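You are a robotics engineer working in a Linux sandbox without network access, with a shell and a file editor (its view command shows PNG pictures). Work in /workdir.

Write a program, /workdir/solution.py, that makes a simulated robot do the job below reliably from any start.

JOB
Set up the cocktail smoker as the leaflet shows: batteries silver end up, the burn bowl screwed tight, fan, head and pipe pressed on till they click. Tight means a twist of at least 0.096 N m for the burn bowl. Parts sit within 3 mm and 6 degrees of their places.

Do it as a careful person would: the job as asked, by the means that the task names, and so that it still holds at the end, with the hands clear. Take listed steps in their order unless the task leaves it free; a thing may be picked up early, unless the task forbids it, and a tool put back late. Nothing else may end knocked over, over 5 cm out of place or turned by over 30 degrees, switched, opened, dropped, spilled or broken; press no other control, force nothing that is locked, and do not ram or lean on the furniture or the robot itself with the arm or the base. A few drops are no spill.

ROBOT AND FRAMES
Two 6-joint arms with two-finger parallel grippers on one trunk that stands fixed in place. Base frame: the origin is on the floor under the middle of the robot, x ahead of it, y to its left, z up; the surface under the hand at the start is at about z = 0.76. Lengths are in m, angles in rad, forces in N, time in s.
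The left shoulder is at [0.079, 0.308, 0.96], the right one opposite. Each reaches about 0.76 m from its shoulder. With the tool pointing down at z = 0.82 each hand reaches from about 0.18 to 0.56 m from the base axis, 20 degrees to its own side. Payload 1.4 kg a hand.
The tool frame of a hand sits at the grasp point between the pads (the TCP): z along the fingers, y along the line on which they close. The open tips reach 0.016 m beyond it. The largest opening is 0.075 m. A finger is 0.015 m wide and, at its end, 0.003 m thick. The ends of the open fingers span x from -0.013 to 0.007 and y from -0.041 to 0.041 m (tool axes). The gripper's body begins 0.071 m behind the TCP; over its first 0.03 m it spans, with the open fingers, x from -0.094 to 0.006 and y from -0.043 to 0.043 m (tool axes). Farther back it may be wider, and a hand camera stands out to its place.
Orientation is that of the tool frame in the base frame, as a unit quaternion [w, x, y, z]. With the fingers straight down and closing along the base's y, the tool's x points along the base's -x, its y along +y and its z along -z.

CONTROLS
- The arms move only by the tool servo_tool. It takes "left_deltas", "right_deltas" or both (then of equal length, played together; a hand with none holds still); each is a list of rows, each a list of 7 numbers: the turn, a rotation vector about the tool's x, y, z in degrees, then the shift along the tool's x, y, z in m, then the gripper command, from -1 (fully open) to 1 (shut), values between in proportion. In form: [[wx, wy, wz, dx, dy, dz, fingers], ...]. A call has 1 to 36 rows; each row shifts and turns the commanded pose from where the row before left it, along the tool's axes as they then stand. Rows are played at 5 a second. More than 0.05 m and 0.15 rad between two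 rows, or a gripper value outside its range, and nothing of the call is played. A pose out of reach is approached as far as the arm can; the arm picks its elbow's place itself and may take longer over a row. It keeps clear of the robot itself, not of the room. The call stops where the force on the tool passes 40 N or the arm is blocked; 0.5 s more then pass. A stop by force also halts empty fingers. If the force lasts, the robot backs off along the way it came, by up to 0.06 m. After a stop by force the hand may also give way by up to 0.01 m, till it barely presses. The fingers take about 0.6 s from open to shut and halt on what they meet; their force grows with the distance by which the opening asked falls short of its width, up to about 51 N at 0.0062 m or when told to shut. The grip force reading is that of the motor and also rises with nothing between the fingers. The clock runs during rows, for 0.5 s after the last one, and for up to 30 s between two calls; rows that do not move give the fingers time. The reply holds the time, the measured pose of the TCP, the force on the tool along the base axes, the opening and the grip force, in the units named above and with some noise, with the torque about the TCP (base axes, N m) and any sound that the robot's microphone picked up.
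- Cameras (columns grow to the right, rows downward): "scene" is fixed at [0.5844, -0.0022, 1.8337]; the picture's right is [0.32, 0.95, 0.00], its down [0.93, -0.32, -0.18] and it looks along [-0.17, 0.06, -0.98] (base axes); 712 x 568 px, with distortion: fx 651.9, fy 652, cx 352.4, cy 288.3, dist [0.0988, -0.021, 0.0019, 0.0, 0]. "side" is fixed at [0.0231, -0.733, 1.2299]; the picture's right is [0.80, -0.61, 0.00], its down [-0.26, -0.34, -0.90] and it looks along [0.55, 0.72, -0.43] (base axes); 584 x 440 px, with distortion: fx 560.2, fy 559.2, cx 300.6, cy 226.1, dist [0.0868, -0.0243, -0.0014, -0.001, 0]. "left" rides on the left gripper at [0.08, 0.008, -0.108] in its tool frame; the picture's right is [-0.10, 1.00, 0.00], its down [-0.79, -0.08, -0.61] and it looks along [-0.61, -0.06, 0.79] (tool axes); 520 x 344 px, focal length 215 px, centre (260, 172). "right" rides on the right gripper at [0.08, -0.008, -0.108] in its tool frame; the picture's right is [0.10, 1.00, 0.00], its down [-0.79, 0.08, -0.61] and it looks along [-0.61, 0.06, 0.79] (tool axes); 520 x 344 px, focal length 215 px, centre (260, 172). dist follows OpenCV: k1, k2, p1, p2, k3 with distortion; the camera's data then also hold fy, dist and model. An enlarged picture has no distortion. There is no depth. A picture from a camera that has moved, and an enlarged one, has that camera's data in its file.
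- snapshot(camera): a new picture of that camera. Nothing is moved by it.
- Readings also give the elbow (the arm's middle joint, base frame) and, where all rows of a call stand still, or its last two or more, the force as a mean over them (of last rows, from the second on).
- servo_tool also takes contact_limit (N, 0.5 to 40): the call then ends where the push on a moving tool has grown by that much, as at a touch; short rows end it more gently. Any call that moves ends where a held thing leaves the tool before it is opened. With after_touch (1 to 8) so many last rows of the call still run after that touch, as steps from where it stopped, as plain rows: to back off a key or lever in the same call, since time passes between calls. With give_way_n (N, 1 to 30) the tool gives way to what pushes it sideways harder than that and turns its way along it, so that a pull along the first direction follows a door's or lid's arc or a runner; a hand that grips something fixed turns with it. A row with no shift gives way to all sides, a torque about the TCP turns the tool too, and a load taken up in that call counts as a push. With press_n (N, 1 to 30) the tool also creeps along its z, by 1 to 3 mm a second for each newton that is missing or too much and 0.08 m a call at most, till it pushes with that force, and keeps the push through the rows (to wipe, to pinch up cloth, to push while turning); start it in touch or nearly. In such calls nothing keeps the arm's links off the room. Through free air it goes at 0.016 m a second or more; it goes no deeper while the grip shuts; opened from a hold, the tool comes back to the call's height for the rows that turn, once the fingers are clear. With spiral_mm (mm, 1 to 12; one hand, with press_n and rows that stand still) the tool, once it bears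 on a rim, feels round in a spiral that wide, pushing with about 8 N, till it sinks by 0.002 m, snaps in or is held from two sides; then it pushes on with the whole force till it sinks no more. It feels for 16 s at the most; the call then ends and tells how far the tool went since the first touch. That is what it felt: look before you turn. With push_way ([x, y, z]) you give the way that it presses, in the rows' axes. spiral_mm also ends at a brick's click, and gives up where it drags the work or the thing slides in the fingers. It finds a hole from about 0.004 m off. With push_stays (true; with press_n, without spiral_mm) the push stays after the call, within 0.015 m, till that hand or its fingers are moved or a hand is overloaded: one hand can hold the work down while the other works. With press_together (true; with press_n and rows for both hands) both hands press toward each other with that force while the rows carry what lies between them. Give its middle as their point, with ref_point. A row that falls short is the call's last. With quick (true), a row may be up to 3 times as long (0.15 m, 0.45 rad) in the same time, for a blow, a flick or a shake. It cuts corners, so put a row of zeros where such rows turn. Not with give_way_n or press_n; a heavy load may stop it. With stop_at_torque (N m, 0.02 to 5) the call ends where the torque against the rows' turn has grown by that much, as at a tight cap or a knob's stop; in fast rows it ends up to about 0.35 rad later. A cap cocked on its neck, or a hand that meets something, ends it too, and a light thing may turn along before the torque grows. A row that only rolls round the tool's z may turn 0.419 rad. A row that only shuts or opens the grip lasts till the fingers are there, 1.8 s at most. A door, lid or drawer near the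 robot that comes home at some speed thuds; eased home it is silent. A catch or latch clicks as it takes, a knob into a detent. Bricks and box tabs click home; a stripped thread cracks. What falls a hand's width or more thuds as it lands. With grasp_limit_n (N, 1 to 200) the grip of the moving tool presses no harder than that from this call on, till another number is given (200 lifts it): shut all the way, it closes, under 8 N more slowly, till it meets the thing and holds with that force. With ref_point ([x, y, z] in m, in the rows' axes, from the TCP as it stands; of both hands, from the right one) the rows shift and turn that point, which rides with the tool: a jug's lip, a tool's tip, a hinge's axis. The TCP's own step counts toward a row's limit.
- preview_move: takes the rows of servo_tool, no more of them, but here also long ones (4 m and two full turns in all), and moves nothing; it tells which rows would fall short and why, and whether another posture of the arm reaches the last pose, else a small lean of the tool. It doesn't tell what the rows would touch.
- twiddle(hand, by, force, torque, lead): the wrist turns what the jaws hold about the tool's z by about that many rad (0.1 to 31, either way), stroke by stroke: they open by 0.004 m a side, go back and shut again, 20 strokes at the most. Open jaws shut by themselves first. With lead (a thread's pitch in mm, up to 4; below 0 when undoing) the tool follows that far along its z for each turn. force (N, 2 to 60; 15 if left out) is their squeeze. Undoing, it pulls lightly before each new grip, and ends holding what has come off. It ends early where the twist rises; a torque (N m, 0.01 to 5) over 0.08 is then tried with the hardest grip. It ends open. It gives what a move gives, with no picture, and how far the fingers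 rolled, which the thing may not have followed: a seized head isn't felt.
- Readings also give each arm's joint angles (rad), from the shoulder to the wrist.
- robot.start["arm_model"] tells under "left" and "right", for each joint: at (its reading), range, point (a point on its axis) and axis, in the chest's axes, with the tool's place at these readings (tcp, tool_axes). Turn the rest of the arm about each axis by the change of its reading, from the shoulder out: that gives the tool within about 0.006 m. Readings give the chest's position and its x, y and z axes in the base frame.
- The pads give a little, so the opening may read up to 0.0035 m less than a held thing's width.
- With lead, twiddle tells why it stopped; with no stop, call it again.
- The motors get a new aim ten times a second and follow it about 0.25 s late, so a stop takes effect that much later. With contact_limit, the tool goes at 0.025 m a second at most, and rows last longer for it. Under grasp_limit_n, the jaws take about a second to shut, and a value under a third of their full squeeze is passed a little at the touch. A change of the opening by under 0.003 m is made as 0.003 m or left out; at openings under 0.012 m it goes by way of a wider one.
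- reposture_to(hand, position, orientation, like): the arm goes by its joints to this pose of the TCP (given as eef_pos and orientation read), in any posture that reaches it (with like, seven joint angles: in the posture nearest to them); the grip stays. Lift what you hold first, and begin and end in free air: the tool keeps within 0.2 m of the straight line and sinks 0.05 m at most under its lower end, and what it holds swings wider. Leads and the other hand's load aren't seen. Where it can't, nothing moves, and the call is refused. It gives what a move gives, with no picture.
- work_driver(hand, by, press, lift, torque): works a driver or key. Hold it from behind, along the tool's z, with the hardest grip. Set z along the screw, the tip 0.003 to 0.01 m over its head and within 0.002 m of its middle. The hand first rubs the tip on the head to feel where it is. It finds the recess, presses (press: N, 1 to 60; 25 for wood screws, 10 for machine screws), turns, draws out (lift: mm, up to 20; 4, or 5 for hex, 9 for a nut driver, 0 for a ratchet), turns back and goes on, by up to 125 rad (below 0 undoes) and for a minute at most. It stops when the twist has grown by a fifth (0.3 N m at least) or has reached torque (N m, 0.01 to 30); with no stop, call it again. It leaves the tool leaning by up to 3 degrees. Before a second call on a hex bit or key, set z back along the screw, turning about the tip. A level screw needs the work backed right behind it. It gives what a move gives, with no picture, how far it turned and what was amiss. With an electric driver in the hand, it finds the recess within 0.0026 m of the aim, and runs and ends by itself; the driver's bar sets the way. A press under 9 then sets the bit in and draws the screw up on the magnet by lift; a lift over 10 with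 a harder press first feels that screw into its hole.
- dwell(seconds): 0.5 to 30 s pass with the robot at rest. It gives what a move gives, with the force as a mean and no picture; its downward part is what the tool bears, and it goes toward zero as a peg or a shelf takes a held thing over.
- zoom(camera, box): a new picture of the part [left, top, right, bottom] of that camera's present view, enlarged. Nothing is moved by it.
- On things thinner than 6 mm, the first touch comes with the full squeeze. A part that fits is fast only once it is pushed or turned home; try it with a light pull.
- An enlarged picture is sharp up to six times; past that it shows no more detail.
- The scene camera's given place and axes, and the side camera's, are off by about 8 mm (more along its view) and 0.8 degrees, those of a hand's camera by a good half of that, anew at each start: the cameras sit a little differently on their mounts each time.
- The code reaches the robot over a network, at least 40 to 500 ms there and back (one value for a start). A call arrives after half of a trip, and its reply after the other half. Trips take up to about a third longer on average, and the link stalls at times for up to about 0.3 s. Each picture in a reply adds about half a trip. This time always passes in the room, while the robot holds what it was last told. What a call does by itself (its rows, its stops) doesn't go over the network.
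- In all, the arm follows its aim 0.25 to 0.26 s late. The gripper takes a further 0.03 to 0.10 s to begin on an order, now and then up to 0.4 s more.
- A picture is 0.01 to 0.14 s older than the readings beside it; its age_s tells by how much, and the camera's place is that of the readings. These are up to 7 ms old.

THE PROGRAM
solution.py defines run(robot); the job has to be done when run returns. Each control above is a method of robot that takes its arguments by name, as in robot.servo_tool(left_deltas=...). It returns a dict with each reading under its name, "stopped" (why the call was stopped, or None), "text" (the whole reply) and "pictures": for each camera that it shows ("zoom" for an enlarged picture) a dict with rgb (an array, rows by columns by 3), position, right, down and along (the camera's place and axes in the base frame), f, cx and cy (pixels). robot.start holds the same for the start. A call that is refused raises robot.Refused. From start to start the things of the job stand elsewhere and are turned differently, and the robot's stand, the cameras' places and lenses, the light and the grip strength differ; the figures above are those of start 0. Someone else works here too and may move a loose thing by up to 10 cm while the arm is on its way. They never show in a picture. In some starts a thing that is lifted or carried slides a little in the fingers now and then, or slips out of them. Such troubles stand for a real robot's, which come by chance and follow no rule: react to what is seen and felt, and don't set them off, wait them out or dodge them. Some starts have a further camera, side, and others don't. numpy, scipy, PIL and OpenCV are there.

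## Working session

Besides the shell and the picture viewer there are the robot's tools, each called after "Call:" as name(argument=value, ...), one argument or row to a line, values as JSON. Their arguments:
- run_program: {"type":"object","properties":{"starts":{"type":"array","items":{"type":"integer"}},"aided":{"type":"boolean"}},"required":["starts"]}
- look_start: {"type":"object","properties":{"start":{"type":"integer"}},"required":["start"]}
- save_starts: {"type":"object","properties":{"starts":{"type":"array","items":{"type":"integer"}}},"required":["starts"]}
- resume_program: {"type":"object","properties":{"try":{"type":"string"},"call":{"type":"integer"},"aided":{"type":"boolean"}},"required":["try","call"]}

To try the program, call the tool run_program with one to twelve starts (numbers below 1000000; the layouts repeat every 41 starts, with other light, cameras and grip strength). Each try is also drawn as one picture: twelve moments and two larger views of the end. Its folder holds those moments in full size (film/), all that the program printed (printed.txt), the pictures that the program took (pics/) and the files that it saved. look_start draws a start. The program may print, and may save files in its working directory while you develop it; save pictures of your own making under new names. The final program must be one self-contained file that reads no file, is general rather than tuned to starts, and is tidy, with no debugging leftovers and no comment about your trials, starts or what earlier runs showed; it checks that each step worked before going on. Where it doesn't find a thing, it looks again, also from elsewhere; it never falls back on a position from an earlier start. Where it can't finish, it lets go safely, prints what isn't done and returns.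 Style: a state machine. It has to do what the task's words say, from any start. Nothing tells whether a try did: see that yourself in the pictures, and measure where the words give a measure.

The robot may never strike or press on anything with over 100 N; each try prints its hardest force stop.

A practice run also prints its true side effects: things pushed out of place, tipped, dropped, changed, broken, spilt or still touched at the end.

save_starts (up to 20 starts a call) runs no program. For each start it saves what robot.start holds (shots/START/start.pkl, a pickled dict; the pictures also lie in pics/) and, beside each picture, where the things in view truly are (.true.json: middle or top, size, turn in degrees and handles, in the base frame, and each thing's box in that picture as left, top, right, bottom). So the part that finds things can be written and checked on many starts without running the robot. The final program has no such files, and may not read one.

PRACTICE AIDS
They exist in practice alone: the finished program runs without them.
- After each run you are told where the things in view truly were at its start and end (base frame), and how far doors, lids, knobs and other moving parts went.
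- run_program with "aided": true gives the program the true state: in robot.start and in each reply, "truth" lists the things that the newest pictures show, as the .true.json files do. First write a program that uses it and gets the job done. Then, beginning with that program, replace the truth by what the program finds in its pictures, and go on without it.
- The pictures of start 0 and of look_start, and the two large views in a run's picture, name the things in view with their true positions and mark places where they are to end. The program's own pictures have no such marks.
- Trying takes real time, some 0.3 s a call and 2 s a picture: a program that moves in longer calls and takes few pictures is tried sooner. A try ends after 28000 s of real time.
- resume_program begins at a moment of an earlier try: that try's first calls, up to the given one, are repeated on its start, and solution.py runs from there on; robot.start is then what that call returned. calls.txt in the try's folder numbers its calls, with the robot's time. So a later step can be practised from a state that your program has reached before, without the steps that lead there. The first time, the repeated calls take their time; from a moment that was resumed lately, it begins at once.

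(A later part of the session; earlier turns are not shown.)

```bash
cd /workdir && cat src/ORDER && wc -l src/*.py && cat src/head.py src/geom.py src/kin.py src/shape.py src/things.py
```

```text
head geom kin shape things match arm room sight plan job
   201 src/arm.py
    97 src/geom.py
    25 src/head.py
   599 src/job.py
    65 src/kin.py
   188 src/match.py
   187 src/plan.py
   110 src/room.py
   215 src/shape.py
   268 src/sight.py
   242 src/things.py
  2197 total
"""Sets up the cocktail smoker in the order of its leaflet.

Things are found by fitting edge models to the pictures. The board serves as the target on which both
arms and their cameras are calibrated, and every part is lined up by two cameras before it goes in.
"""
import re
from collections import Counter, namedtuple
from contextlib import suppress
from copy import copy
from dataclasses import dataclass
from enum import Enum, auto
from functools import cached_property, lru_cache
from itertools import combinations, permutations, product, takewhile

import cv2
import numpy as np
from scipy import ndimage
from scipy.optimize import least_squares
from scipy.spatial import ConvexHull
from scipy.spatial.transform import Rotation

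MM = 0.001
TABLE = 0.76
UP = np.array([0.0, 0.0, 1.0])
SIDE = {"left": 1.0, "right": -1.0}


# ---------------------------------------------------------------- poses

def unit(v):
    v = np.asarray(v, float)
    return v / np.maximum(np.linalg.norm(v, axis=-1, keepdims=True), 1e-12)


def dots(a, b):
    return (a * b).sum(-1)


def rot(v):
    return Rotation.from_rotvec(v).as_matrix()


def rotvec(R):
    return Rotation.from_matrix(R).as_rotvec()


def rx(a):
    c, s = np.cos(a), np.sin(a)
    return np.array([[1, 0, 0], [0, c, -s], [0, s, c]])


def ry(a):
    c, s = np.cos(a), np.sin(a)
    return np.array([[c, 0, s], [0, 1, 0], [-s, 0, c]])


def rz(a):
    c, s = np.cos(a), np.sin(a)
    return np.array([[c, -s, 0], [s, c, 0], [0, 0, 1]])


def pose(R=np.eye(3), p=(0, 0, 0)):
    T = np.eye(4)
    T[:3, :3], T[:3, 3] = R, p
    return T


def shift(x, y, z):
    """Pose from a shift in millimetres."""
    return pose(p=np.array([x, y, z]) * MM)


def inv(T):
    return pose(T[:3, :3].T, -T[:3, :3].T @ T[:3, 3])


def apply(T, p):
    return np.asarray(p) @ T[:3, :3].T + T[:3, 3]


def moved(T, by):
    T = T.copy()
    T[..., :3, 3] += by
    return T


def turned(T, R, about):
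    return pose(R, about - R @ about) @ T


def between(A, B, part):
    turn = rotvec(B[:3, :3] @ A[:3, :3].T)
    return pose(rot(turn * part) @ A[:3, :3], A[:3, 3] + (B[:3, 3] - A[:3, 3]) * part)


def gap(A, B):
    """Distance and angle between two poses."""
    return np.linalg.norm(A[:3, 3] - B[:3, 3]), np.linalg.norm(rotvec(A[:3, :3].T @ B[:3, :3]))


def yaw_of(T):
    return np.arctan2(T[1, 0] - T[0, 1], T[0, 0] + T[1, 1])


def twist(x):
    """Pose from a turn (first three) and a shift (last three)."""
    return pose(rot(x[:3]), x[3:])


def untwist(T):
    return np.r_[rotvec(T[:3, :3]), T[:3, 3]]


def adjoint(T):
    """Takes a twist in the axes of T to the axes in which T is given."""
    R = T[:3, :3]
    return np.block([[R, np.zeros((3, 3))], [np.cross(T[:3, 3], R.T).T, R]])


def spread(turn, slide):
    """Covariance of a twist from deviations in degrees and millimetres."""
    return np.diag(np.r_[np.radians(np.broadcast_to(turn, 3)), np.broadcast_to(slide, 3) * MM] ** 2)


# ---------------------------------------------------------------- kinematics

FLIP = np.diag([-1.0, 1.0, -1.0])
UPPER, FORE, FORE_BEND = 0.264, np.hypot(0.245, 0.06), np.arctan2(0.06, 0.245)
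WRIST, HAND = 0.074, np.array([0.044, 0.0, 0.1663])
Q_MIN = np.array([-2.583, -1.536, FORE_BEND, -1.536, 0.035, -2.059])
Q_MAX = np.array([3.019, 2.059, 3.054, 1.536, 3.107, 2.059])


def shoulder(hand):
    return np.array([0.06, 0.3 * SIDE[hand], 0.96])


def bearing(hand, point):
    d = point - shoulder(hand)
    return np.arctan2(d[1], d[0])


def chain(hand, q):
    """Tool pose, and the point and axis of each joint, at joint angles q."""
    s = SIDE[hand]
    R1 = rz(-s * q[0])
    p2 = shoulder(hand) + R1 @ [0.02, 0, 0]
    R2 = R1 @ ry(q[1])
    p3 = p2 + R2 @ [0, 0, UPPER]
    R3 = R2 @ ry(q[2] - np.pi / 2)
    p4 = p3 + R3 @ [0.245, 0, 0.06]
    R4 = R3 @ ry(q[3] - np.pi / 2)
    p5 = p4 + R4 @ [0, 0, -WRIST]
    R5 = R4 @ rx(s * (q[4] - np.pi / 2))
    R = R5 @ rz(s * q[5]) @ FLIP
    points = np.array([shoulder(hand), p2, p3, p4, p5, p5])
    axes = np.array([-s * UP, R1[:, 1], R1[:, 1], R1[:, 1], s * R4[:, 0], s * R5[:, 2]])
    return pose(R, p5 + R @ HAND), points, axes


def fk(hand, q):
    return chain(hand, q)[0]


def jacobian(hand, q):
    T, points, axes = chain(hand, q)
    return np.vstack([np.cross(axes, T[:3, 3] - points).T, axes.T])


def ik(hand, T):
    """Elbow-up joint angles for a tool pose, or for an array of them; out of reach the elbow is left straight."""
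    s, R = SIDE[hand], T[..., :3, :3]
    x, y, z = (T[..., :3, 3] - R @ HAND - shoulder(hand)).T
    swing, M = np.arctan2(y, x), (R @ FLIP).T
    ahead, aside = np.cos(swing) * M[:, 0] + np.sin(swing) * M[:, 1], np.cos(swing) * M[:, 1] - np.sin(swing) * M[:, 0]
    pitch, roll = np.arctan2(ahead[2], M[2, 2]), np.arctan2(aside[0], aside[1])
    lean = -np.arcsin(np.clip(aside[2], -1, 1))
    r, z = np.hypot(x, y) - 0.02 + WRIST * np.sin(pitch), z + WRIST * np.cos(pitch)
    bend = np.arccos(np.clip((r * r + z * z - UPPER ** 2 - FORE ** 2) / (2 * UPPER * FORE), -1, 1))
    q2 = np.arctan2(r, z) - np.arctan2(FORE * np.sin(bend), UPPER + FORE * np.cos(bend))
    q3 = bend + FORE_BEND
    return np.array([-s * swing, q2, q3, pitch + np.pi - q2 - q3, np.pi / 2 + s * lean, s * roll]).T


def tool_axes(heading, tilt):
    """Fingers down, leaning forward by tilt in the direction heading, closing level across it."""
    return rz(heading) @ ry(-tilt) @ FLIP


# ---------------------------------------------------------------- edge models, built in millimetres

PLAIN, WARM, BLUE, GREY = (0, 0, 0), (1, 0, -1), (-1, 0, 1), (-1, -0.3, 0.3)
GOLD, LIGHT, SHADE = (0.4, 0.6, -1), (1, 0.5, -0.5), (-1, -0.8, -0.6)


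def circle(r, count):
    """Points and outward normals round a circle."""
    a = (np.arange(count) + 0.5) / count * 2 * np.pi
    out = np.c_[np.cos(a), np.sin(a), 0 * a]
    return r * out, out


def oblong(a, b, corner, count):
    """Points and outward normals round a rectangle of half sides a, b; count per side and per corner."""
    points, normals = [], []
    for k, (u, v, n) in enumerate([(a, b, count[1]), (b, a, count[0])] * 2):
        along = ((np.arange(n) + 0.5) / n * 2 - 1) * (v - corner)
        arc = circle(1, 4 * count[2])[1][:count[2]]
        at = np.vstack([np.c_[np.full(n, u), along, np.zeros(n)], [u - corner, v - corner, 0] + corner * arc])
        points.append(at @ rz(k * np.pi / 2).T)
        normals.append(np.vstack([np.tile([1.0, 0, 0], (n, 1)), arc]) @ rz(k * np.pi / 2).T)
    return np.vstack(points), np.vstack(normals)


def corners(*values):
    return np.array(list(product(*values)), float)


def hull(points):
    """Face planes, in metres, of the convex solid round points in millimetres."""
    return np.unique(np.round(ConvexHull(np.asarray(points) * MM).equations, 6), axis=0)


class Shape:
    """The edges that a camera can see of a thing, and the convex solids that make up its bulk.

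    An edge's tint is the mix of log red, green and blue that is higher on its inner side than on its outer.
    """

    def __init__(self):
        self.edges, self.opaque, self.bulk, self.members = [], [], [], [self]

    def crease(self, points, outer, inner, mode, tint=PLAIN, fillet=0.0):
        """Edge between two faces. It counts where "any" face shows, "both" do, or one alone ("outline")."""
        outer, inner = (np.broadcast_to(unit(face), points.shape) for face in (outer, inner))
        tangent, middle = unit(np.cross(outer, inner)), outer + inner
        core = points - fillet * middle / (1 + dots(outer, inner))[:, None]

        def seen(eye):
            ray = unit(eye - points)
            a, b = dots(outer, ray), dots(inner, ray)
            normal, outline = unit(np.cross(tangent, ray)), a * b < 0
            normal *= np.sign(dots(normal, np.where(outline[:, None], middle, outer - inner)))[:, None]
            shows = {"any": np.maximum(a, b) > 0.03, "both": np.minimum(a, b) > 0.05, "outline": outline}[mode]
            return core + fillet * np.where(outline[:, None], normal, unit(middle)), normal, shows

        self.edges.append((seen, tint))

    def rim(self, loop, at, slopes, mode, tint=PLAIN, fillet=0.0):
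        """Level edge along a loop; slopes are its faces' normals, in degrees above the outward level."""
        points, out = loop
        self.crease(points + at, *(np.cos(s) * out + np.sin(s) * UP for s in np.radians(slopes)), mode, tint, fillet)

    def uprights(self, x, a, b, heights, tint, fillet=0.0):
        for sx, sy in product((1, -1), repeat=2):
            self.crease(corners([x + sx * a], [sy * b], heights), [sx, 0, 0], [0, sy, 0], "outline", tint, fillet)

    def wire(self, points, tangent, outward, tint=PLAIN):
        """Edge that is always part of the outline."""
        def seen(eye):
            normal = unit(np.cross(tangent, eye - points))
            return points, normal * np.sign(normal @ outward)[:, None], np.ones(len(points), bool)

        self.edges.append((seen, tint))

    def lathe(self, x, r, z, tint=PLAIN, slope=0.0):
        """Outline of a turned surface about the upright at x, with radii r at heights z."""
        r, z, slope = (np.tile(v, 2) for v in np.broadcast_arrays(r, z, slope))
        side = np.repeat([1, -1], len(z) // 2)

        def seen(eye):
            c = (r - np.tan(slope) * (eye[2] - z)) / max(np.hypot(eye[0] - x, eye[1]), 1e-9)
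            a = np.arctan2(eye[1], eye[0] - x) + side * np.arccos(np.clip(c, -1, 1))
            normal = np.c_[np.cos(a) * np.cos(slope), np.sin(a) * np.cos(slope), np.sin(slope)]
            return np.c_[x + r * np.cos(a), r * np.sin(a), z], normal, np.abs(c) < 0.97

        self.edges.append((seen, tint))

    def tube(self, line, r, count, tint):
        """Round tube along a polyline in the plane of x and z."""
        for a, b in zip(line, line[1:]):
            ring = circle(r, 8)[0] @ [[0, 1, 0], np.cross(unit(b - a), [0, 1, 0]), UP]
            self.solid(np.vstack([a + ring, b + ring]))
        length = np.r_[0, np.cumsum(np.linalg.norm(np.diff(line, axis=0), axis=1))]
        centre = np.array([np.interp(np.linspace(1, length[-1] - 1, count), length, v) for v in line.T]).T
        centre, tangent = np.tile(centre, (2, 1)), np.tile(unit(np.gradient(centre, axis=0)), (2, 1))
        side = np.repeat([1, -1], count)[:, None]

        def seen(eye):
            ray = eye - centre
            across = ray - tangent * dots(ray, tangent)[:, None]
            c = np.minimum(r / np.linalg.norm(across, axis=1), 1)[:, None]
            normal = unit(across) * c + unit(np.cross(tangent, across)) * side * np.sqrt(1 - c * c)
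            return centre + r * normal, normal, np.abs(dots(unit(ray), tangent)) < 0.93

        self.edges.append((seen, tint))

    def ball(self, centre, r, count):
        def seen(eye):
            w = unit(eye - centre)
            u = unit(np.cross(w, [0.3, 0.5, 0.1]))
            c = r / np.linalg.norm(eye - centre)
            normal = circle(1, count)[0] @ [u, np.cross(w, u), w] * np.sqrt(1 - c * c) + c * w
            return centre + r * normal, normal, np.ones(count, bool)

        self.edges.append((seen, PLAIN))
        self.solid(centre + r * np.vstack([circle(np.cos(a), 12)[0] + np.sin(a) * UP for a in np.linspace(-1.4, 1.4, 7)]))

    def solid(self, points, clear=False):
        """Convex bulk round the points; it hides what lies behind it unless it is clear."""
        self.bulk.append(np.asarray(points, float))
        if not clear:
            self.opaque.append(hull(points))

    def prism(self, points, at, z0, z1, clear=False):
        self.solid(np.vstack([points + [*at, z0], points + [*at, z1]]), clear)

    def plate(self, a, b, corner, height, fillet, count):
        """Wooden plate with round corners."""
        loop = oblong(a, b, corner, count)
        self.rim(loop, (0, 0, height), (0, 90), "outline", WARM, fillet)
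        self.rim(loop, (0, 0, 0), (0, -90), "outline", WARM, fillet)
        self.prism(oblong(a - 1, b - 1, corner, (2, 2, 2))[0], (0, 0), 2, height - 1.5)

    def boss(self, x, r, z0, z1, tint, count=28):
        """Upright cylinder that stands on a face."""
        self.lathe(x, r, np.linspace(z0 + 1, z1 - 1, 10), tint)
        self.rim(circle(r, count), (x, 0, z1), (0, 90), "outline", tint)
        self.rim(circle(r, count), (x, 0, z1), (0, 90), "both")
        self.rim(circle(r, count), (x, 0, z0), (0, 90), "both", tint)
        self.prism(circle(r, 16)[0], (x, 0), z0, z1)

    def socket(self, x, r, z0, z1):
        """Wooden sleeve that stands on a plate."""
        self.lathe(x, r, np.arange(z0 + 2, z1, 2.5))
        self.rim(circle(r, 24), (x, 0, z1), (0, 90), "any")
        self.rim(circle(r - 3, 20), (x, 0, z1), (180, 90), "any")
        self.rim(circle(r, 24), (x, 0, z0), (0, 90), "both")
        self.prism(circle(r, 12)[0], (x, 0), z0, z1)

    @staticmethod
    def joined(members):
        """One shape made of several, each given with its pose."""
        whole = Shape()
        for shape, T in members:
            at = pose(T[:3, :3], T[:3, 3] / MM)

            def carry(seen, at=at):
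                def carried(eye):
                    points, normals, shows = seen(apply(inv(at), eye))
                    return apply(at, points), normals @ at[:3, :3].T, shows
                return carried

            whole.edges += [(carry(seen), tint) for seen, tint in shape.edges]
            whole.opaque += [planes @ inv(T) for planes in shape.opaque]
            whole.bulk += [apply(at, points) for points in shape.bulk]
            whole.members.append(shape)
        return whole

    @cached_property
    def points(self):
        """Corners of the bulk in metres."""
        return np.vstack(self.bulk) * MM

    @cached_property
    def box(self):
        return np.array([self.points.min(0), self.points.max(0)])

    @cached_property
    def middle(self):
        return self.box.mean(0)

    @cached_property
    def hulls(self):
        return [hull(points) for points in self.bulk]

    def distance(self, points, most):
        """How near the points come to the bulk, up to most."""
        points = points[np.maximum(self.box[0] - points, points - self.box[1]).max(1) < most]
        if len(points):
            most = min(most, *((points @ planes[:, :3].T + planes[:, 3]).max(1).min() for planes in self.hulls))
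        return most

    def hides(self, eye, points, margin):
        """Which of the points lie behind a solid, other than one that houses the eye."""
        hidden = np.zeros(len(points), bool)
        for planes in self.opaque:
            start = planes[:, :3] @ eye + planes[:, 3] - margin
            if start.max() < 0.015:
                continue
            rate = (points - eye) @ planes[:, :3].T
            t = -start / np.where(np.abs(rate) < 1e-12, 1e-12, rate)
            hidden |= np.where(rate < 0, t, 0).max(1) < np.where(rate >= 0, t, 1).min(1).clip(None, 1)
        return hidden

    def outline(self, eye):
        """Edge points in metres, their normals across the line of sight, whether each shows, and their tints."""
        parts = [seen(eye / MM) for seen, _ in self.edges]
        points, normals, shows = (np.concatenate(x) for x in zip(*parts))
        shows[shows] = ~self.hides(eye, points[shows] * MM, -0.4 * MM)
        tints = np.repeat([tint for _, tint in self.edges], [len(part[0]) for part in parts], axis=0)
        return points * MM, normals, shows, tints


# ---------------------------------------------------------------- the things; origins lie in the middle of the foot

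UNIT_X, UNIT_TOP, RING_X, DECK, MOTOR_X, MOTOR_TOP = 82, 73.7, -62, 18.6, 94, 80.5
CELL_X, CELL_Y, SOCKET_X, STUD_X, LID = 62.6, 10.2, -24.5, 18, 29.3
RACK_TOP, LEG_X, BAR_Z, SHORT_LEG = 14, 61, 78, 34


def board_shape():
    s = Shape()
    s.plate(135, 72, 18, DECK, 3, (30, 16, 4))
    s.rim(oblong(38.1, 27.2, 2.5, (18, 13, 0)), (UNIT_X, 0, DECK), (0, 90), "both", GREY)
    s.uprights(UNIT_X, 38.1, 27.2, np.linspace(DECK + 3, UNIT_TOP - 3, 16), GREY, 2)
    s.prism(corners((-37.6, 37.6), (-26.8, 26.8), [0]), (UNIT_X, 0), 0, UNIT_TOP - 0.4)
    for r, out, count in ((51.1, 0, 60), (25.5, 180, 40)):
        s.rim(circle(r, count), (RING_X, 0, DECK), (out, 90), "both", GREY)
        s.rim(circle(r, count), (RING_X, 0, 25.1), (out, 90), "outline", GREY, 3.5)
    return s


def works_shape():
    """What shows of the motor unit's top until the head is on."""
    s = Shape()
    s.rim(oblong(38.1, 27.2, 2.5, (18, 13, 0)), (UNIT_X, 0, UNIT_TOP), (0, 90), "outline", GREY, 2)
    s.rim(oblong(31.8, 20.2, 1, (18, 13, 0)), (UNIT_X, 0, 79.5), (20, 90), "outline", GREY)
    for xs, ys in (((-33, 33), (19.5, 22)), ((-33, 33), (-22, -19.5)), ((30.5, 33), (-22, 22)), ((-33, -30.5), (-22, 22))):
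        s.prism(corners(xs, ys, [0]), (UNIT_X, 0), 70, 78.8)
    s.rim(circle(9.1, 28), (MOTOR_X, 0, MOTOR_TOP), (0, 90), "any")
    s.lathe(MOTOR_X, 2.47, np.linspace(82, 89, 5))
    s.prism(circle(2.5, 8)[0], (MOTOR_X, 0), 70, 90.5)
    for y in (CELL_Y, -CELL_Y):
        s.rim(circle(9.6, 20), (CELL_X, y, 76.4), (0, 90), "any", (1, 1, 1))
    return s


def rack_shape():
    s = Shape()
    s.plate(79.3, 25.6, 8, RACK_TOP, 1.7, (24, 8, 2))
    s.socket(-52, 11.8, RACK_TOP, 27.6)
    s.socket(0, 11.8, RACK_TOP, 27.6)
    return s


def stand_shape():
    """The pipe's holder, in the pipe's axes."""
    s = Shape()
    s.plate(86, 28, 8, RACK_TOP, 1.7, (24, 8, 2))
    s.socket(60.3, 9.8, RACK_TOP, 34)
    s.socket(-60.3, 9.8, RACK_TOP, 62)
    return s


def battery_shape():
    s = Shape()
    s.lathe(0, 7.1, np.linspace(2, 32, 18), BLUE)
    s.lathe(0, 7.1, np.linspace(34.5, 47, 8))
    s.rim(circle(7.1, 24), (0, 0, 33.4), (-5, 5), "both", WARM)
    s.rim(circle(7.1, 24), (0, 0, 48.2), (0, 90), "any", fillet=0.1)
    s.rim(circle(7.1, 24), (0, 0, 0), (0, -90), "outline", BLUE, 0.3)
    s.rim(circle(2.4, 10), (0, 0, 50.1), (0, 90), "outline", fillet=0.3)
    s.prism(circle(7.1, 16)[0], (0, 0), 0, 48.2)
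    return s


def pellet_shape():
    s = Shape()
    s.lathe(0, 7.55, np.linspace(2, 28, 16))
    s.rim(circle(7.55, 28), (0, 0, 29.7), (0, 90), "outline", fillet=1.3)
    s.rim(circle(7.55, 28), (0, 0, 0), (0, -90), "outline", fillet=1.3)
    s.prism(circle(7.2, 16)[0], (0, 0), 0.5, 29.5)
    return s


def fan_shape():
    s = Shape()
    s.rim(circle(16, 44), (0, 0, 0), (0, -90), "outline", WARM, 0.3)
    s.rim(circle(16, 44), (0, 0, 2), (0, 90), "outline", WARM, 0.3)
    s.rim(circle(5, 22), (0, 0, 13.8), (0, 90), "outline", LIGHT, 0.5)
    s.prism(circle(16, 20)[0], (0, 0), 0, 2)
    s.prism(circle(4.7, 10)[0], (0, 0), 0, 13.5)
    turns = np.array([rz(k * np.pi / 5) for k in range(10)])

    def all_round(points):
        return np.vstack([np.broadcast_to(points, (4, 3)) @ R.T for R in turns])

    for side in (1, -1):
        top, end = corners(np.linspace(7.5, 15, 4), [0.69 * side], [12.8]), corners([16.1], [0.69 * side], (3.5, 6, 9, 11.5))
        s.crease(all_round(top), all_round([0, side, 0]), UP, "any", LIGHT)
        s.crease(all_round(end), all_round([1, 0, 0]), all_round([0, side, 0]), "outline")
    for R in turns:
        s.prism(corners((0, 16.1), (-0.69, 0.69), [0]) @ R.T, (0, 0), 0, 12.8)
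    return s


def head_shape():
    s = Shape()
    s.rim(oblong(38, 27, 1, (20, 14, 0)), (0, 0, 0), (0, -90), "outline", GREY)
    s.uprights(0, 38, 27, np.linspace(2, 23, 8), GREY)
    s.rim(oblong(36.9, 26.1, 3, (20, 14, 0)), (0, 0, LID), (0, 90), "outline", GREY, 3.3)
    s.solid(np.vstack([corners((-38, 38), (-27, 27), (0, 24)), corners((-34, 34), (-23, 23), [LID - 0.3])]))
    s.boss(SOCKET_X, 9, LID, 44.8, WARM)
    s.lathe(STUD_X, 4.8, np.linspace(LID + 1, 35.5, 4), GOLD)
    s.rim(circle(4.05, 16), (STUD_X, 0, 38.1), (30, 90), "outline", GOLD)
    s.rim(circle(4.8, 16), (STUD_X, 0, LID), (0, 90), "both", GOLD)
    s.prism(circle(4.2, 12)[0], (STUD_X, 0), LID, 38.1)
    return s


def bowl_shape():
    s = Shape()
    s.lathe(0, 13.45, np.linspace(13, 25, 12), GOLD)
    s.lathe(0, np.linspace(10.1, 11.2, 6), np.linspace(1, 10.5, 6), GOLD)
    s.rim(circle(13.45, 36), (0, 0, 26.1), (0, 90), "outline", GOLD)
    s.rim(circle(13.45, 18), (0, 0, 26.1), (0, 90), "both")
    s.rim(circle(13.45, 36), (0, 0, 11.8), (0, -90), "outline")
    s.rim(circle(10.05, 28), (0, 0, 0), (0, -90), "outline", GOLD)
    s.rim(circle(11.1, 32), (0, 0, 26.1), (135, 90), "any")
    s.prism(circle(13.45, 18)[0], (0, 0), 11.8, 26.1)
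    s.prism(circle(10, 14)[0], (0, 0), 0, 11.8)
    return s


def pipe_shape():
    s = Shape()
    a = np.linspace(0, np.pi / 2, 7)
    bend = np.c_[LEG_X - 20 + 20 * np.cos(a), 0 * a, BAR_Z - 20 + 20 * np.sin(a)]
    s.tube(np.vstack([[LEG_X, 0, 0], bend, bend[::-1] * [-1, 1, 1], [-LEG_X, 0, SHORT_LEG]]), 4.95, 80, WARM)
    for x, z in ((LEG_X, 0), (-LEG_X, SHORT_LEG)):
        s.rim(circle(4.95, 12), (x, 0, z), (0, -90), "outline", WARM, 0.5)
    return s


def glass_shape():
    s = Shape()
    s.rim(circle(29.1, 48), (0, 0, 64), (0, 90), "any", SHADE)
    s.rim(circle(27, 48), (0, 0, 64), (180, 90), "any", SHADE)
    s.lathe(0, np.linspace(25.6, 28.9, 16), np.linspace(3, 61, 16), slope=-0.058)
    s.rim(circle(25.4, 30), (0, 0, 0), (-4, -90), "outline")
    s.solid(np.vstack([circle(25.4, 16)[0], circle(29.1, 16)[0] + 64 * UP]), clear=True)
    return s


def ice_shape():
    s = Shape()
    s.ball(20 * UP, 20, 48)
    return s


def mould_shape():
    s = Shape()
    s.rim(circle(22, 40), (0, 0, 9.8), (0, 90), "outline", BLUE)
    s.rim(circle(22, 40), (0, 0, 9.8), (0, 90), "both")
    s.rim(circle(22, 40), (0, 0, 0), (0, -90), "outline", BLUE)
    s.lathe(0, 22, np.linspace(1, 9, 4), BLUE)
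    s.prism(circle(22, 20)[0], (0, 0), 0, 9.8)
    return s


def dome_shape():
    s = Shape()
    a = np.linspace(0.08, 1.25, 12)
    r, z = 54.8 * np.cos(a), 65.5 + 47 * np.sin(a)
    s.lathe(0, 54.8, np.linspace(3, 65, 14))
    s.lathe(0, r, z, slope=np.arctan2(54.8 * np.sin(a), 47 * np.cos(a)))
    s.rim(circle(54.8, 40), (0, 0, 0), (0, -90), "outline")
    s.boss(0, 12, 110, 130, WARM)
    s.rim(circle(7.2, 20), (0, 0, 130), (135, 90), "any")
    s.solid(np.vstack([circle(55, 16)[0]] + [circle(u, 16)[0] + v * UP for u, v in zip(r[::3], z[::3])]), clear=True)
    return s


def leaflet_shape():
    """Only its bulk, in the board's axes: it stands behind the board like a tent."""
    s = Shape()
    s.solid(np.vstack([corners((-222, 224), (92, 250), [0]), corners((-222, 224), (155, 190), [295])]))
    return s


def fixtures_shape():
    """Bulk of the robot's base plate and of what stands to the right of the table, in the base frame."""
    s = Shape()
    for block in (((-200, 190), (-480, 480), (0, 855)), ((-500, 350), (-900, -470), (0, 930)),
                  ((350, 1200), (-900, -540), (0, 930)), ((580, 1200), (-900, -480), (0, 1060))):
        s.solid(corners(*block), clear=True)
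    return s


def finger_shape(width):
    """The outlines of both fingers as the hand's own camera sees them, in tool axes."""
    s = Shape()
    outer = np.array([[6, 1.61, 14.8], [6.45, 6.22, -12.75], [6.9, 8.6, -19.6], [7.45, 17.9, -42.6]])
    inner = np.array([[-8.1, 0, 14.8], [-17.5, 0, 4.7], [-29, 0, -12.6], [-59.2, 2.8, -42.6]])
    for side in (1, -1):
        for line, out in ((outer, side), (inner, -side)):
            line = (line + [0, width / 2, 0]) * [1, side, 1]
            for a, b in zip(line, line[1:]):
                s.wire(np.linspace(a, b, 10)[1:-1], b - a, [0, out, 0])
        s.wire(corners([4.5], side * (width / 2 + np.array([0.4, 0.8, 1.2])), [15.8]), [0, 1, 0], [0.5, 0, 1])
    return s


def hand_blocks(width):
    """Corners of the blocks that make up a gripper opened to width: fingers, body, motor, camera and its stalk."""
    sections = [corners((back, 6.5), (0, thick), [z]) for z, back, thick in
                ((16, -6, 2), (5, -17, 3.5), (-13, -29, 6.3), (-43, -59, 18), (-66, -90, 30))]
    blocks = [(np.stack([a, b], 1).reshape(8, 3) + [0, width / 2, 0]) * [1, side, 1]
              for side in (1, -1) for a, b in zip(sections, sections[1:])]
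    return blocks + [corners((-94, 8), (-48, 48), (-66, -104)), corners((-90, -8), (-38, 38), (-104, -205)),
                     corners((76, 106), (-24, 24), (-102, -136)), corners((-10, 80), (-12, 12), (-112, -132))]


@lru_cache(None)
def hand_shape(width):
    s = Shape()
    for block in hand_blocks(width):
        s.solid(block)
    return s


def lying(radius, length, taper=0.0):
    return shift(0, 0, radius) @ pose(ry(np.pi / 2 - taper)) @ shift(0, 0, -length / 2)


def capsized(height):
    return shift(0, 0, height) @ pose(ry(np.pi))


UPRIGHT = np.eye(4)
SHAPES = {"board": Shape.joined([(board_shape(), UPRIGHT), (works_shape(), UPRIGHT)]), "rack": rack_shape(),
          "stand": stand_shape(), "first battery": battery_shape(), "second battery": battery_shape(),
          "pellet": pellet_shape(), "fan": fan_shape(), "head": head_shape(), "bowl": bowl_shape(), "pipe": pipe_shape(),
          "glass": glass_shape(), "ice": ice_shape(), "mould": mould_shape(), "dome": dome_shape(),
          "leaflet": leaflet_shape(), "fixtures": fixtures_shape()}
HEADED_BOARD = Shape.joined([(SHAPES["board"], UPRIGHT), (SHAPES["head"], shift(UNIT_X, 0, UNIT_TOP))])
HOLDERS = {"rack": {"first battery": shift(-52, 0, RACK_TOP), "second battery": shift(0, 0, RACK_TOP),
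                    "pellet": shift(52, 0, RACK_TOP)},
           "stand": {"pipe": shift(0, 0, RACK_TOP)}, "mould": {"ice": shift(0, 0, 3)}}
TUMBLED = {"first battery": [lying(7.1, 50)], "second battery": [lying(7.1, 50)], "pellet": [lying(7.55, 30)],
           "fan": [capsized(13.8), lying(16, 13)], "bowl": [capsized(26.1), lying(13.45, 26)],
           "glass": [lying(27.2, 64, 0.058)],
           "pipe": [shift(0, 40 * way, 4.95) @ pose(rx(way * np.pi / 2)) for way in (1, -1)]}
```

```bash
cd /workdir && cat src/arm.py src/room.py
```

```text
# ---------------------------------------------------------------- one arm

STIFFNESS = np.array([80.0, 80.0, 80.0, 14.0, 10.0, 10.0])
FRICTION = np.array([5.0, 14.0, 6.5, 4.0, 5.5, 4.5]) * 1e-3
OPEN = 75.0
PAD, TIP = np.array([[-2, 0, 8], [5.5, 0, 16]]) * MM
EASING = (1, 1, 0.6, 0.4, 0.28, 0.18, 0.11, 0.06, 0.03, 0, 0)


class Slipped(Exception):
    """A held part has left the fingers."""


class Blocked(Exception):
    """An arm has met something on its way."""


class Link:
    """The robot, its latest readings, what it has heard, and its arms."""

    def __init__(self, robot):
        self.robot, self.readings, self.heard = robot, robot.start, ""
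        self.arms = {hand: Arm(self, hand) for hand in SIDE}


class Eye:
    """One of the robot's cameras."""

    def __init__(self, link, name):
        self.link, self.name = link, name
        picture = link.robot.start["pictures"][name]
        self.mount, self.frame = camera_pose(picture), np.array(picture["rgb"].shape[1::-1])
        self.f, self.centre = picture["f"], np.array([picture["cx"], picture["cy"]])

    @property
    def camera(self):
        return self.mount

    def picture(self, box=None):
        if box is None:
            return self.link.robot.snapshot(camera=self.name)["pictures"][self.name]
        return self.link.robot.zoom(camera=self.name, box=[float(v) for v in box])["pictures"]["zoom"]


class Arm(Eye):
    """One arm. Joint angles and poses are the true ones: the readings corrected by the calibration.

    A joint comes to rest short of its aim by its friction, and off it by its sag; aims allow for both.
    """

    def __init__(self, link, hand):
        super().__init__(link, hand)
        self.hand = hand
        self.command, self.aimed, self.opening = self.read_pose(), ik(hand, self.read_pose()), OPEN
        self.offsets, self.sag, self.bare, self.way = np.zeros((4, 6))
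        self.mount = self.given_mount = inv(self.read_pose()) @ self.mount
        self.load, self.hold, self.adrift = None, np.eye(4), False

    def read(self, name):
        return self.link.readings[f"{self.hand}_{name}"]

    def read_pose(self):
        w, x, y, z = self.read("orientation")
        return pose(Rotation.from_quat([x, y, z, w]).as_matrix(), self.read("eef_pos"))

    @property
    def joints(self):
        return ik(self.hand, self.read_pose()) + self.offsets

    @property
    def tool(self):
        return fk(self.hand, self.joints)

    @property
    def camera(self):
        return self.tool @ self.mount

    @property
    def width(self):
        return self.read("grip_width") / MM

    def slack(self, q):
        """How far the joints are from their nearest limit, in rad; 0.08 m of reach to spare count as one."""
        read = q - self.offsets
        spare = (UPPER + FORE) * (1 - np.cos(np.maximum(np.minimum(q, read)[..., 2] - FORE_BEND, 0) / 2))
        return np.minimum(np.minimum(read - Q_MIN, Q_MAX - read).min(-1), spare / 0.08)

    def aim(self, q):
        """The aim at which the joints rest at q."""
        return q - self.offsets + self.sag + self.way * FRICTION

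    def give(self, q, push, point=PAD):
        """How far the aim has to lie beyond the joints q for a point of the tool to exert the force push."""
        lever = fk(self.hand, q)[:3, :3] @ point
        return jacobian(self.hand, q).T @ np.r_[push, np.cross(lever, push)] / STIFFNESS

    def play(self, aims, **options):
        """Sends joint aims as rows, rounded as the robot takes them. Tells whether all of them were played."""
        commands, rows = [self.command], []
        for aim in aims:
            start, end = commands[-1], fk(self.hand, np.clip(aim, Q_MIN + 0.02, Q_MAX - 0.01))
            far, turn = gap(start, end)
            count = int(max(far / 0.045, turn / 0.14)) + 1
            for k in range(count):
                step = untwist(inv(commands[-1]) @ between(start, end, (k + 1) / count))
                turn, slide = np.round(np.degrees(step[:3]), 2), np.round(step[3:], 4)
                rows.append([*turn.tolist(), *slide.tolist(), float(1 - 2 * self.opening / OPEN)])
                commands.append(commands[-1] @ pose(rot(np.radians(turn)), slide))
        for first in range(0, len(rows), 36):
            reply = self.link.robot.servo_tool(**{self.hand + "_deltas": rows[first:first + 36]}, **options)
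            self.link.readings = reply
            self.link.heard += " ".join(line for line in reply["text"].splitlines() if line.startswith("heard"))
            short = re.search(r"out of reach.*?row (\d+)", reply["text"])
            if reply["stopped"]:
                for arm in self.link.arms.values():
                    arm.halt(arm.read_pose(), False)
                if self.load and "left the tool" in reply["stopped"]:
                    raise Slipped
                return False
            if short:
                last, missed = commands[first + int(short[1]) - 1:][:2]
                self.halt(last if gap(last, missed)[0] < 0.008 else self.read_pose(), True)
                return False
        self.command, self.aimed = commands[-1], aims[-1]
        return True

    def halt(self, command, adrift):
        """Takes note of the pose that is commanded after a call has ended early; a stop holds both arms where they are."""
        self.command, self.aimed, self.way, self.adrift = command, ik(self.hand, command), np.zeros(6), adrift

    def anchor(self):
        """If the commanded pose has become unsure, it follows from the readings after a free move."""
        if self.adrift:
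            self.aimed, self.adrift = self.aim(self.joints), False
            self.command = fk(self.hand, self.aimed)

    def follow(self, path, pace=1.0, force=0.0, **options):
        """Goes through the joint angles in path, easing in and out; pace 1 is 0.15 m or 0.5 rad a second."""
        path = np.array(path)
        tools = [fk(self.hand, q) for q in path]
        steps = [max(gap(a, b)[0] / 0.03, gap(a, b)[1] / 0.1, 1e-6) / pace for a, b in zip(tools, tools[1:])]
        length = np.r_[0, np.cumsum(steps)]
        count = int(length[-1]) + 3
        done = np.cumsum(np.minimum(np.minimum(np.arange(count) + 1, count - np.arange(count)), 2.5))
        points = np.array([np.interp(np.r_[0, done] / done[-1] * length[-1], length, joint) for joint in path.T]).T
        aims, turning = [], points[0].copy()
        for q in points[1:]:
            goes = np.abs(q - turning) > 0.001
            self.way = np.where(goes, np.sign(q - turning), self.way)
            turning = np.where(goes, q, turning)
            aims.append(self.aim(q) + self.give(q, -force * UP))
        return self.play(aims + aims[-1:], **options)

    def line(self, start, end):
        far, turn = gap(start, end)
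        return [ik(self.hand, between(start, end, part)) for part in np.linspace(0, 1, int(max(far / 0.01, turn / 0.05)) + 2)]

    def glide(self, T, pace=1.0, **options):
        """Takes the tool to T in a straight line."""
        return self.follow(self.line(self.tool, T), pace, **options)

    def settle(self, T, point, within):
        """Brings a point of the tool to where T puts it, with every joint's friction taken up for going on down."""
        goal, sag = ik(self.hand, T), self.sag
        trend = ik(self.hand, moved(T, -0.01 * UP)) - goal
        self.way = np.where(np.abs(trend) > 0.002, np.sign(trend), np.where(self.way == 0, 1, self.way))
        back, miss = self.way * (2 * FRICTION + 0.006), np.inf
        for turn in range(5):
            self.play([self.aim(goal) - back * part for part in EASING])
            last, miss = miss, np.linalg.norm((apply(T, point) - apply(self.tool, point)) * [1, 1, 0.4])
            self.sag = self.sag + np.clip(goal - self.joints, -0.012, 0.012) * np.clip(miss / 0.004, 0.3, 0.9)
            if miss < within or turn > 1 and miss > max(0.003, 0.8 * last):
                break
        if miss > 0.003:
            self.sag = sag
        return miss <= 0.003

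    def lower(self, by, speed, force=0.0):
        """Goes straight down from where it is, at speed in m a second, and ends bearing down with force."""
        start, aim = self.tool, self.aimed - self.aim(self.joints)
        depths = np.linspace(0, by, int(by / speed / 0.2) + 2)[1:]
        steps = [(ik(self.hand, moved(start, -depth * UP)), 0.0) for depth in depths]
        steps += [(steps[-1][0], force * part) for part in (0.5, 1, 1, 1)]
        return self.play([aim + self.aim(q) + self.give(q, -load * UP) for q, load in steps])

    def weigh(self, T):
        """Allows for the weight of a load that has just been lifted to T."""
        if T[2, 3] - self.tool[2, 3] > 0.003:
            self.sag = self.sag + 0.8 * np.clip(ik(self.hand, T) - self.joints, -0.04, 0.04) * [0, 1, 1, 1, 1, 0]

    def unload(self):
        """Takes the load to be borne elsewhere, and aims at where the arm is, so that it won't spring when it lets go."""
        self.load, self.sag, self.way = None, self.bare, np.zeros(6)
        self.aimed = self.aim(self.joints)

    def grip(self, opening, force=200.0):
        """Sets the fingers' opening in millimetres, with no more squeeze than force."""
        self.opening = float(np.clip(opening, 0, OPEN))
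        return self.play([self.aimed] * 3, grasp_limit_n=float(force))


# ---------------------------------------------------------------- keeping clear

FAR = 0.06
DETOURS = ((0, 0, 0), (0.04, 0, 0), (0.08, 0, 0), (0.08, 0.05, 0), (0.02, 0, 0.08), (0.12, 0.03, 0), (0.12, 0.09, 0),
           (0.08, 0.03, 0.1), (0.17, 0.07, 0), (0.22, 0.12, 0))    # up, toward the shoulder, to the arm's own side


def skin(block, step):
    """Points over the faces of a block that is given by its eight corners."""
    block = block.reshape(2, 2, 2, 3)
    sizes = [np.linalg.norm(np.diff(block, axis=k), axis=-1).max() for k in range(3)]
    grid = np.array(list(product(*[np.linspace(0, 1, int(size / step) + 2) for size in sizes])))
    grid = grid[((grid == 0) | (grid == 1)).any(1)]
    return np.einsum("ni,nj,nk,ijkd->nd", *np.stack([1 - grid, grid], -1).transpose(1, 0, 2), block)


@lru_cache(None)
def hand_skin(width):
    return np.vstack([skin(block, np.clip(4 - block[:, 2].max() / 6, 4, 14)) for block in hand_blocks(width)]) * MM


def headroom(points, tools):
    """How far the points of a hand are from coming too near the table, at a tool pose or at each of several."""
    return (tools[..., 2, :3] @ points.T + tools[..., 2, 3:] - TABLE + np.clip(points[:, 2], -0.01, 0.012)).min(-1)


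class Room:
    """Where the things stand, and ways for the hands among them."""

    def __init__(self, arms):
        self.arms, self.places = arms, {}

    def standing(self):
        return {name: (SHAPES[name], T) for name, T in {"fixtures": UPRIGHT, **self.places}.items()}

    def bodies(self, but=None):
        """Shapes and poses of the standing things, and of the hands and their loads save for the arm but."""
        found = self.standing()
        for arm in self.arms.values():
            if arm is not but:
                found[arm.hand] = hand_shape(round(max(arm.width, 0))), arm.tool
                if arm.load:
                    found[arm.load] = SHAPES[arm.load], arm.tool @ arm.hold
        return found

    def ground(self, point):
        """Height of what lies under a point: one of the wooden plates, or the table."""
        for name, top in (("board", DECK), ("rack", RACK_TOP), ("stand", RACK_TOP)):
            if name in self.places and (np.abs(apply(inv(self.places[name]), point)[:2]) < SHAPES[name].box[1, :2]).all():
                return TABLE + top * MM
        return TABLE

    @staticmethod
    def clearance(points, bodies):
        least = FAR
        for shape, T in bodies:
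            least = shape.distance(apply(inv(T), points), least)
        return least

    def gauge(self, arm, width, ignore=()):
        """A function that tells how near this hand, at a tool pose, comes to anything; its tips may touch the table."""
        bodies, points = [body for name, body in self.bodies(arm).items() if name not in ignore], hand_skin(round(width))
        return lambda T: min(self.clearance(apply(T, points), bodies), headroom(points, T))

    def route(self, arm, goal, margin):
        """Joint angles from here to goal: the shortest way that keeps the margin, else the clearest."""
        points = hand_skin(round(max(arm.width, 0) if arm.load else arm.opening))
        if arm.load:
            points = np.vstack([points, apply(arm.hold, SHAPES[arm.load].points)])
        bodies = list(self.bodies(arm).values())

        def room_at(T):
            return min(self.clearance(apply(T, points), bodies), apply(T, points)[:, 2].min() - TABLE)

        def waypoint(q, lift, back, aside):
            T = fk(arm.hand, q)
            inward = unit((shoulder(arm.hand) - T[:3, 3]) * [1, 1, 0]) * min(back, max(T[0, 3] - 0.3, 0))
            T = moved(T, inward + [0, aside * SIDE[arm.hand], max(min(end[2, 3] for end in ends) + lift - T[2, 3], 0)])
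            return np.clip(ik(arm.hand, T), np.minimum(Q_MIN + arm.offsets + [0.1, 0.1, 0.5, 0.1, 0.1, 0.1], q),
                           np.maximum(Q_MAX + arm.offsets - 0.08, q))

        ends = [fk(arm.hand, q) for q in (arm.joints, goal)]
        tight = [(T, room_at(T) - 0.002) for T in ends]
        routes = []
        for detour in DETOURS:
            stops = [arm.joints, waypoint(arm.joints, *detour), waypoint(goal, *detour), goal]
            path = np.vstack([np.linspace(a, b, int(np.abs(b - a).max() / 0.04) + 2) for a, b in zip(stops, stops[1:])])
            spare = min(room_at(T) - min(margin, *(room + 0.2 * gap(T, end)[0] for end, room in tight))
                        for T in (fk(arm.hand, q) for q in path))
            if spare >= 0:
                return path
            routes.append((spare - 0.03 * sum(detour), path))
        return max(routes, key=lambda route: route[0])[1]

    def travel(self, arm, T, margin=0.03):
        if not arm.follow(self.route(arm, ik(arm.hand, T), margin), 0.8 if arm.load else 1.2):
            raise Blocked
        arm.anchor()

    def hover(self, arm, x, y, z, tilt):
        """Takes the hand to a place in the air on its own side, facing away from its shoulder."""
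        spot = np.array([x, y * SIDE[arm.hand], z])
        T = pose(tool_axes(bearing(arm.hand, spot), tilt), spot)
        if gap(arm.tool, T)[0] > 0.02:
            self.travel(arm, T, 0.04)

    def park(self, arm):
        self.hover(arm, 0.2, 0.44, 1.08, 0.55)
```

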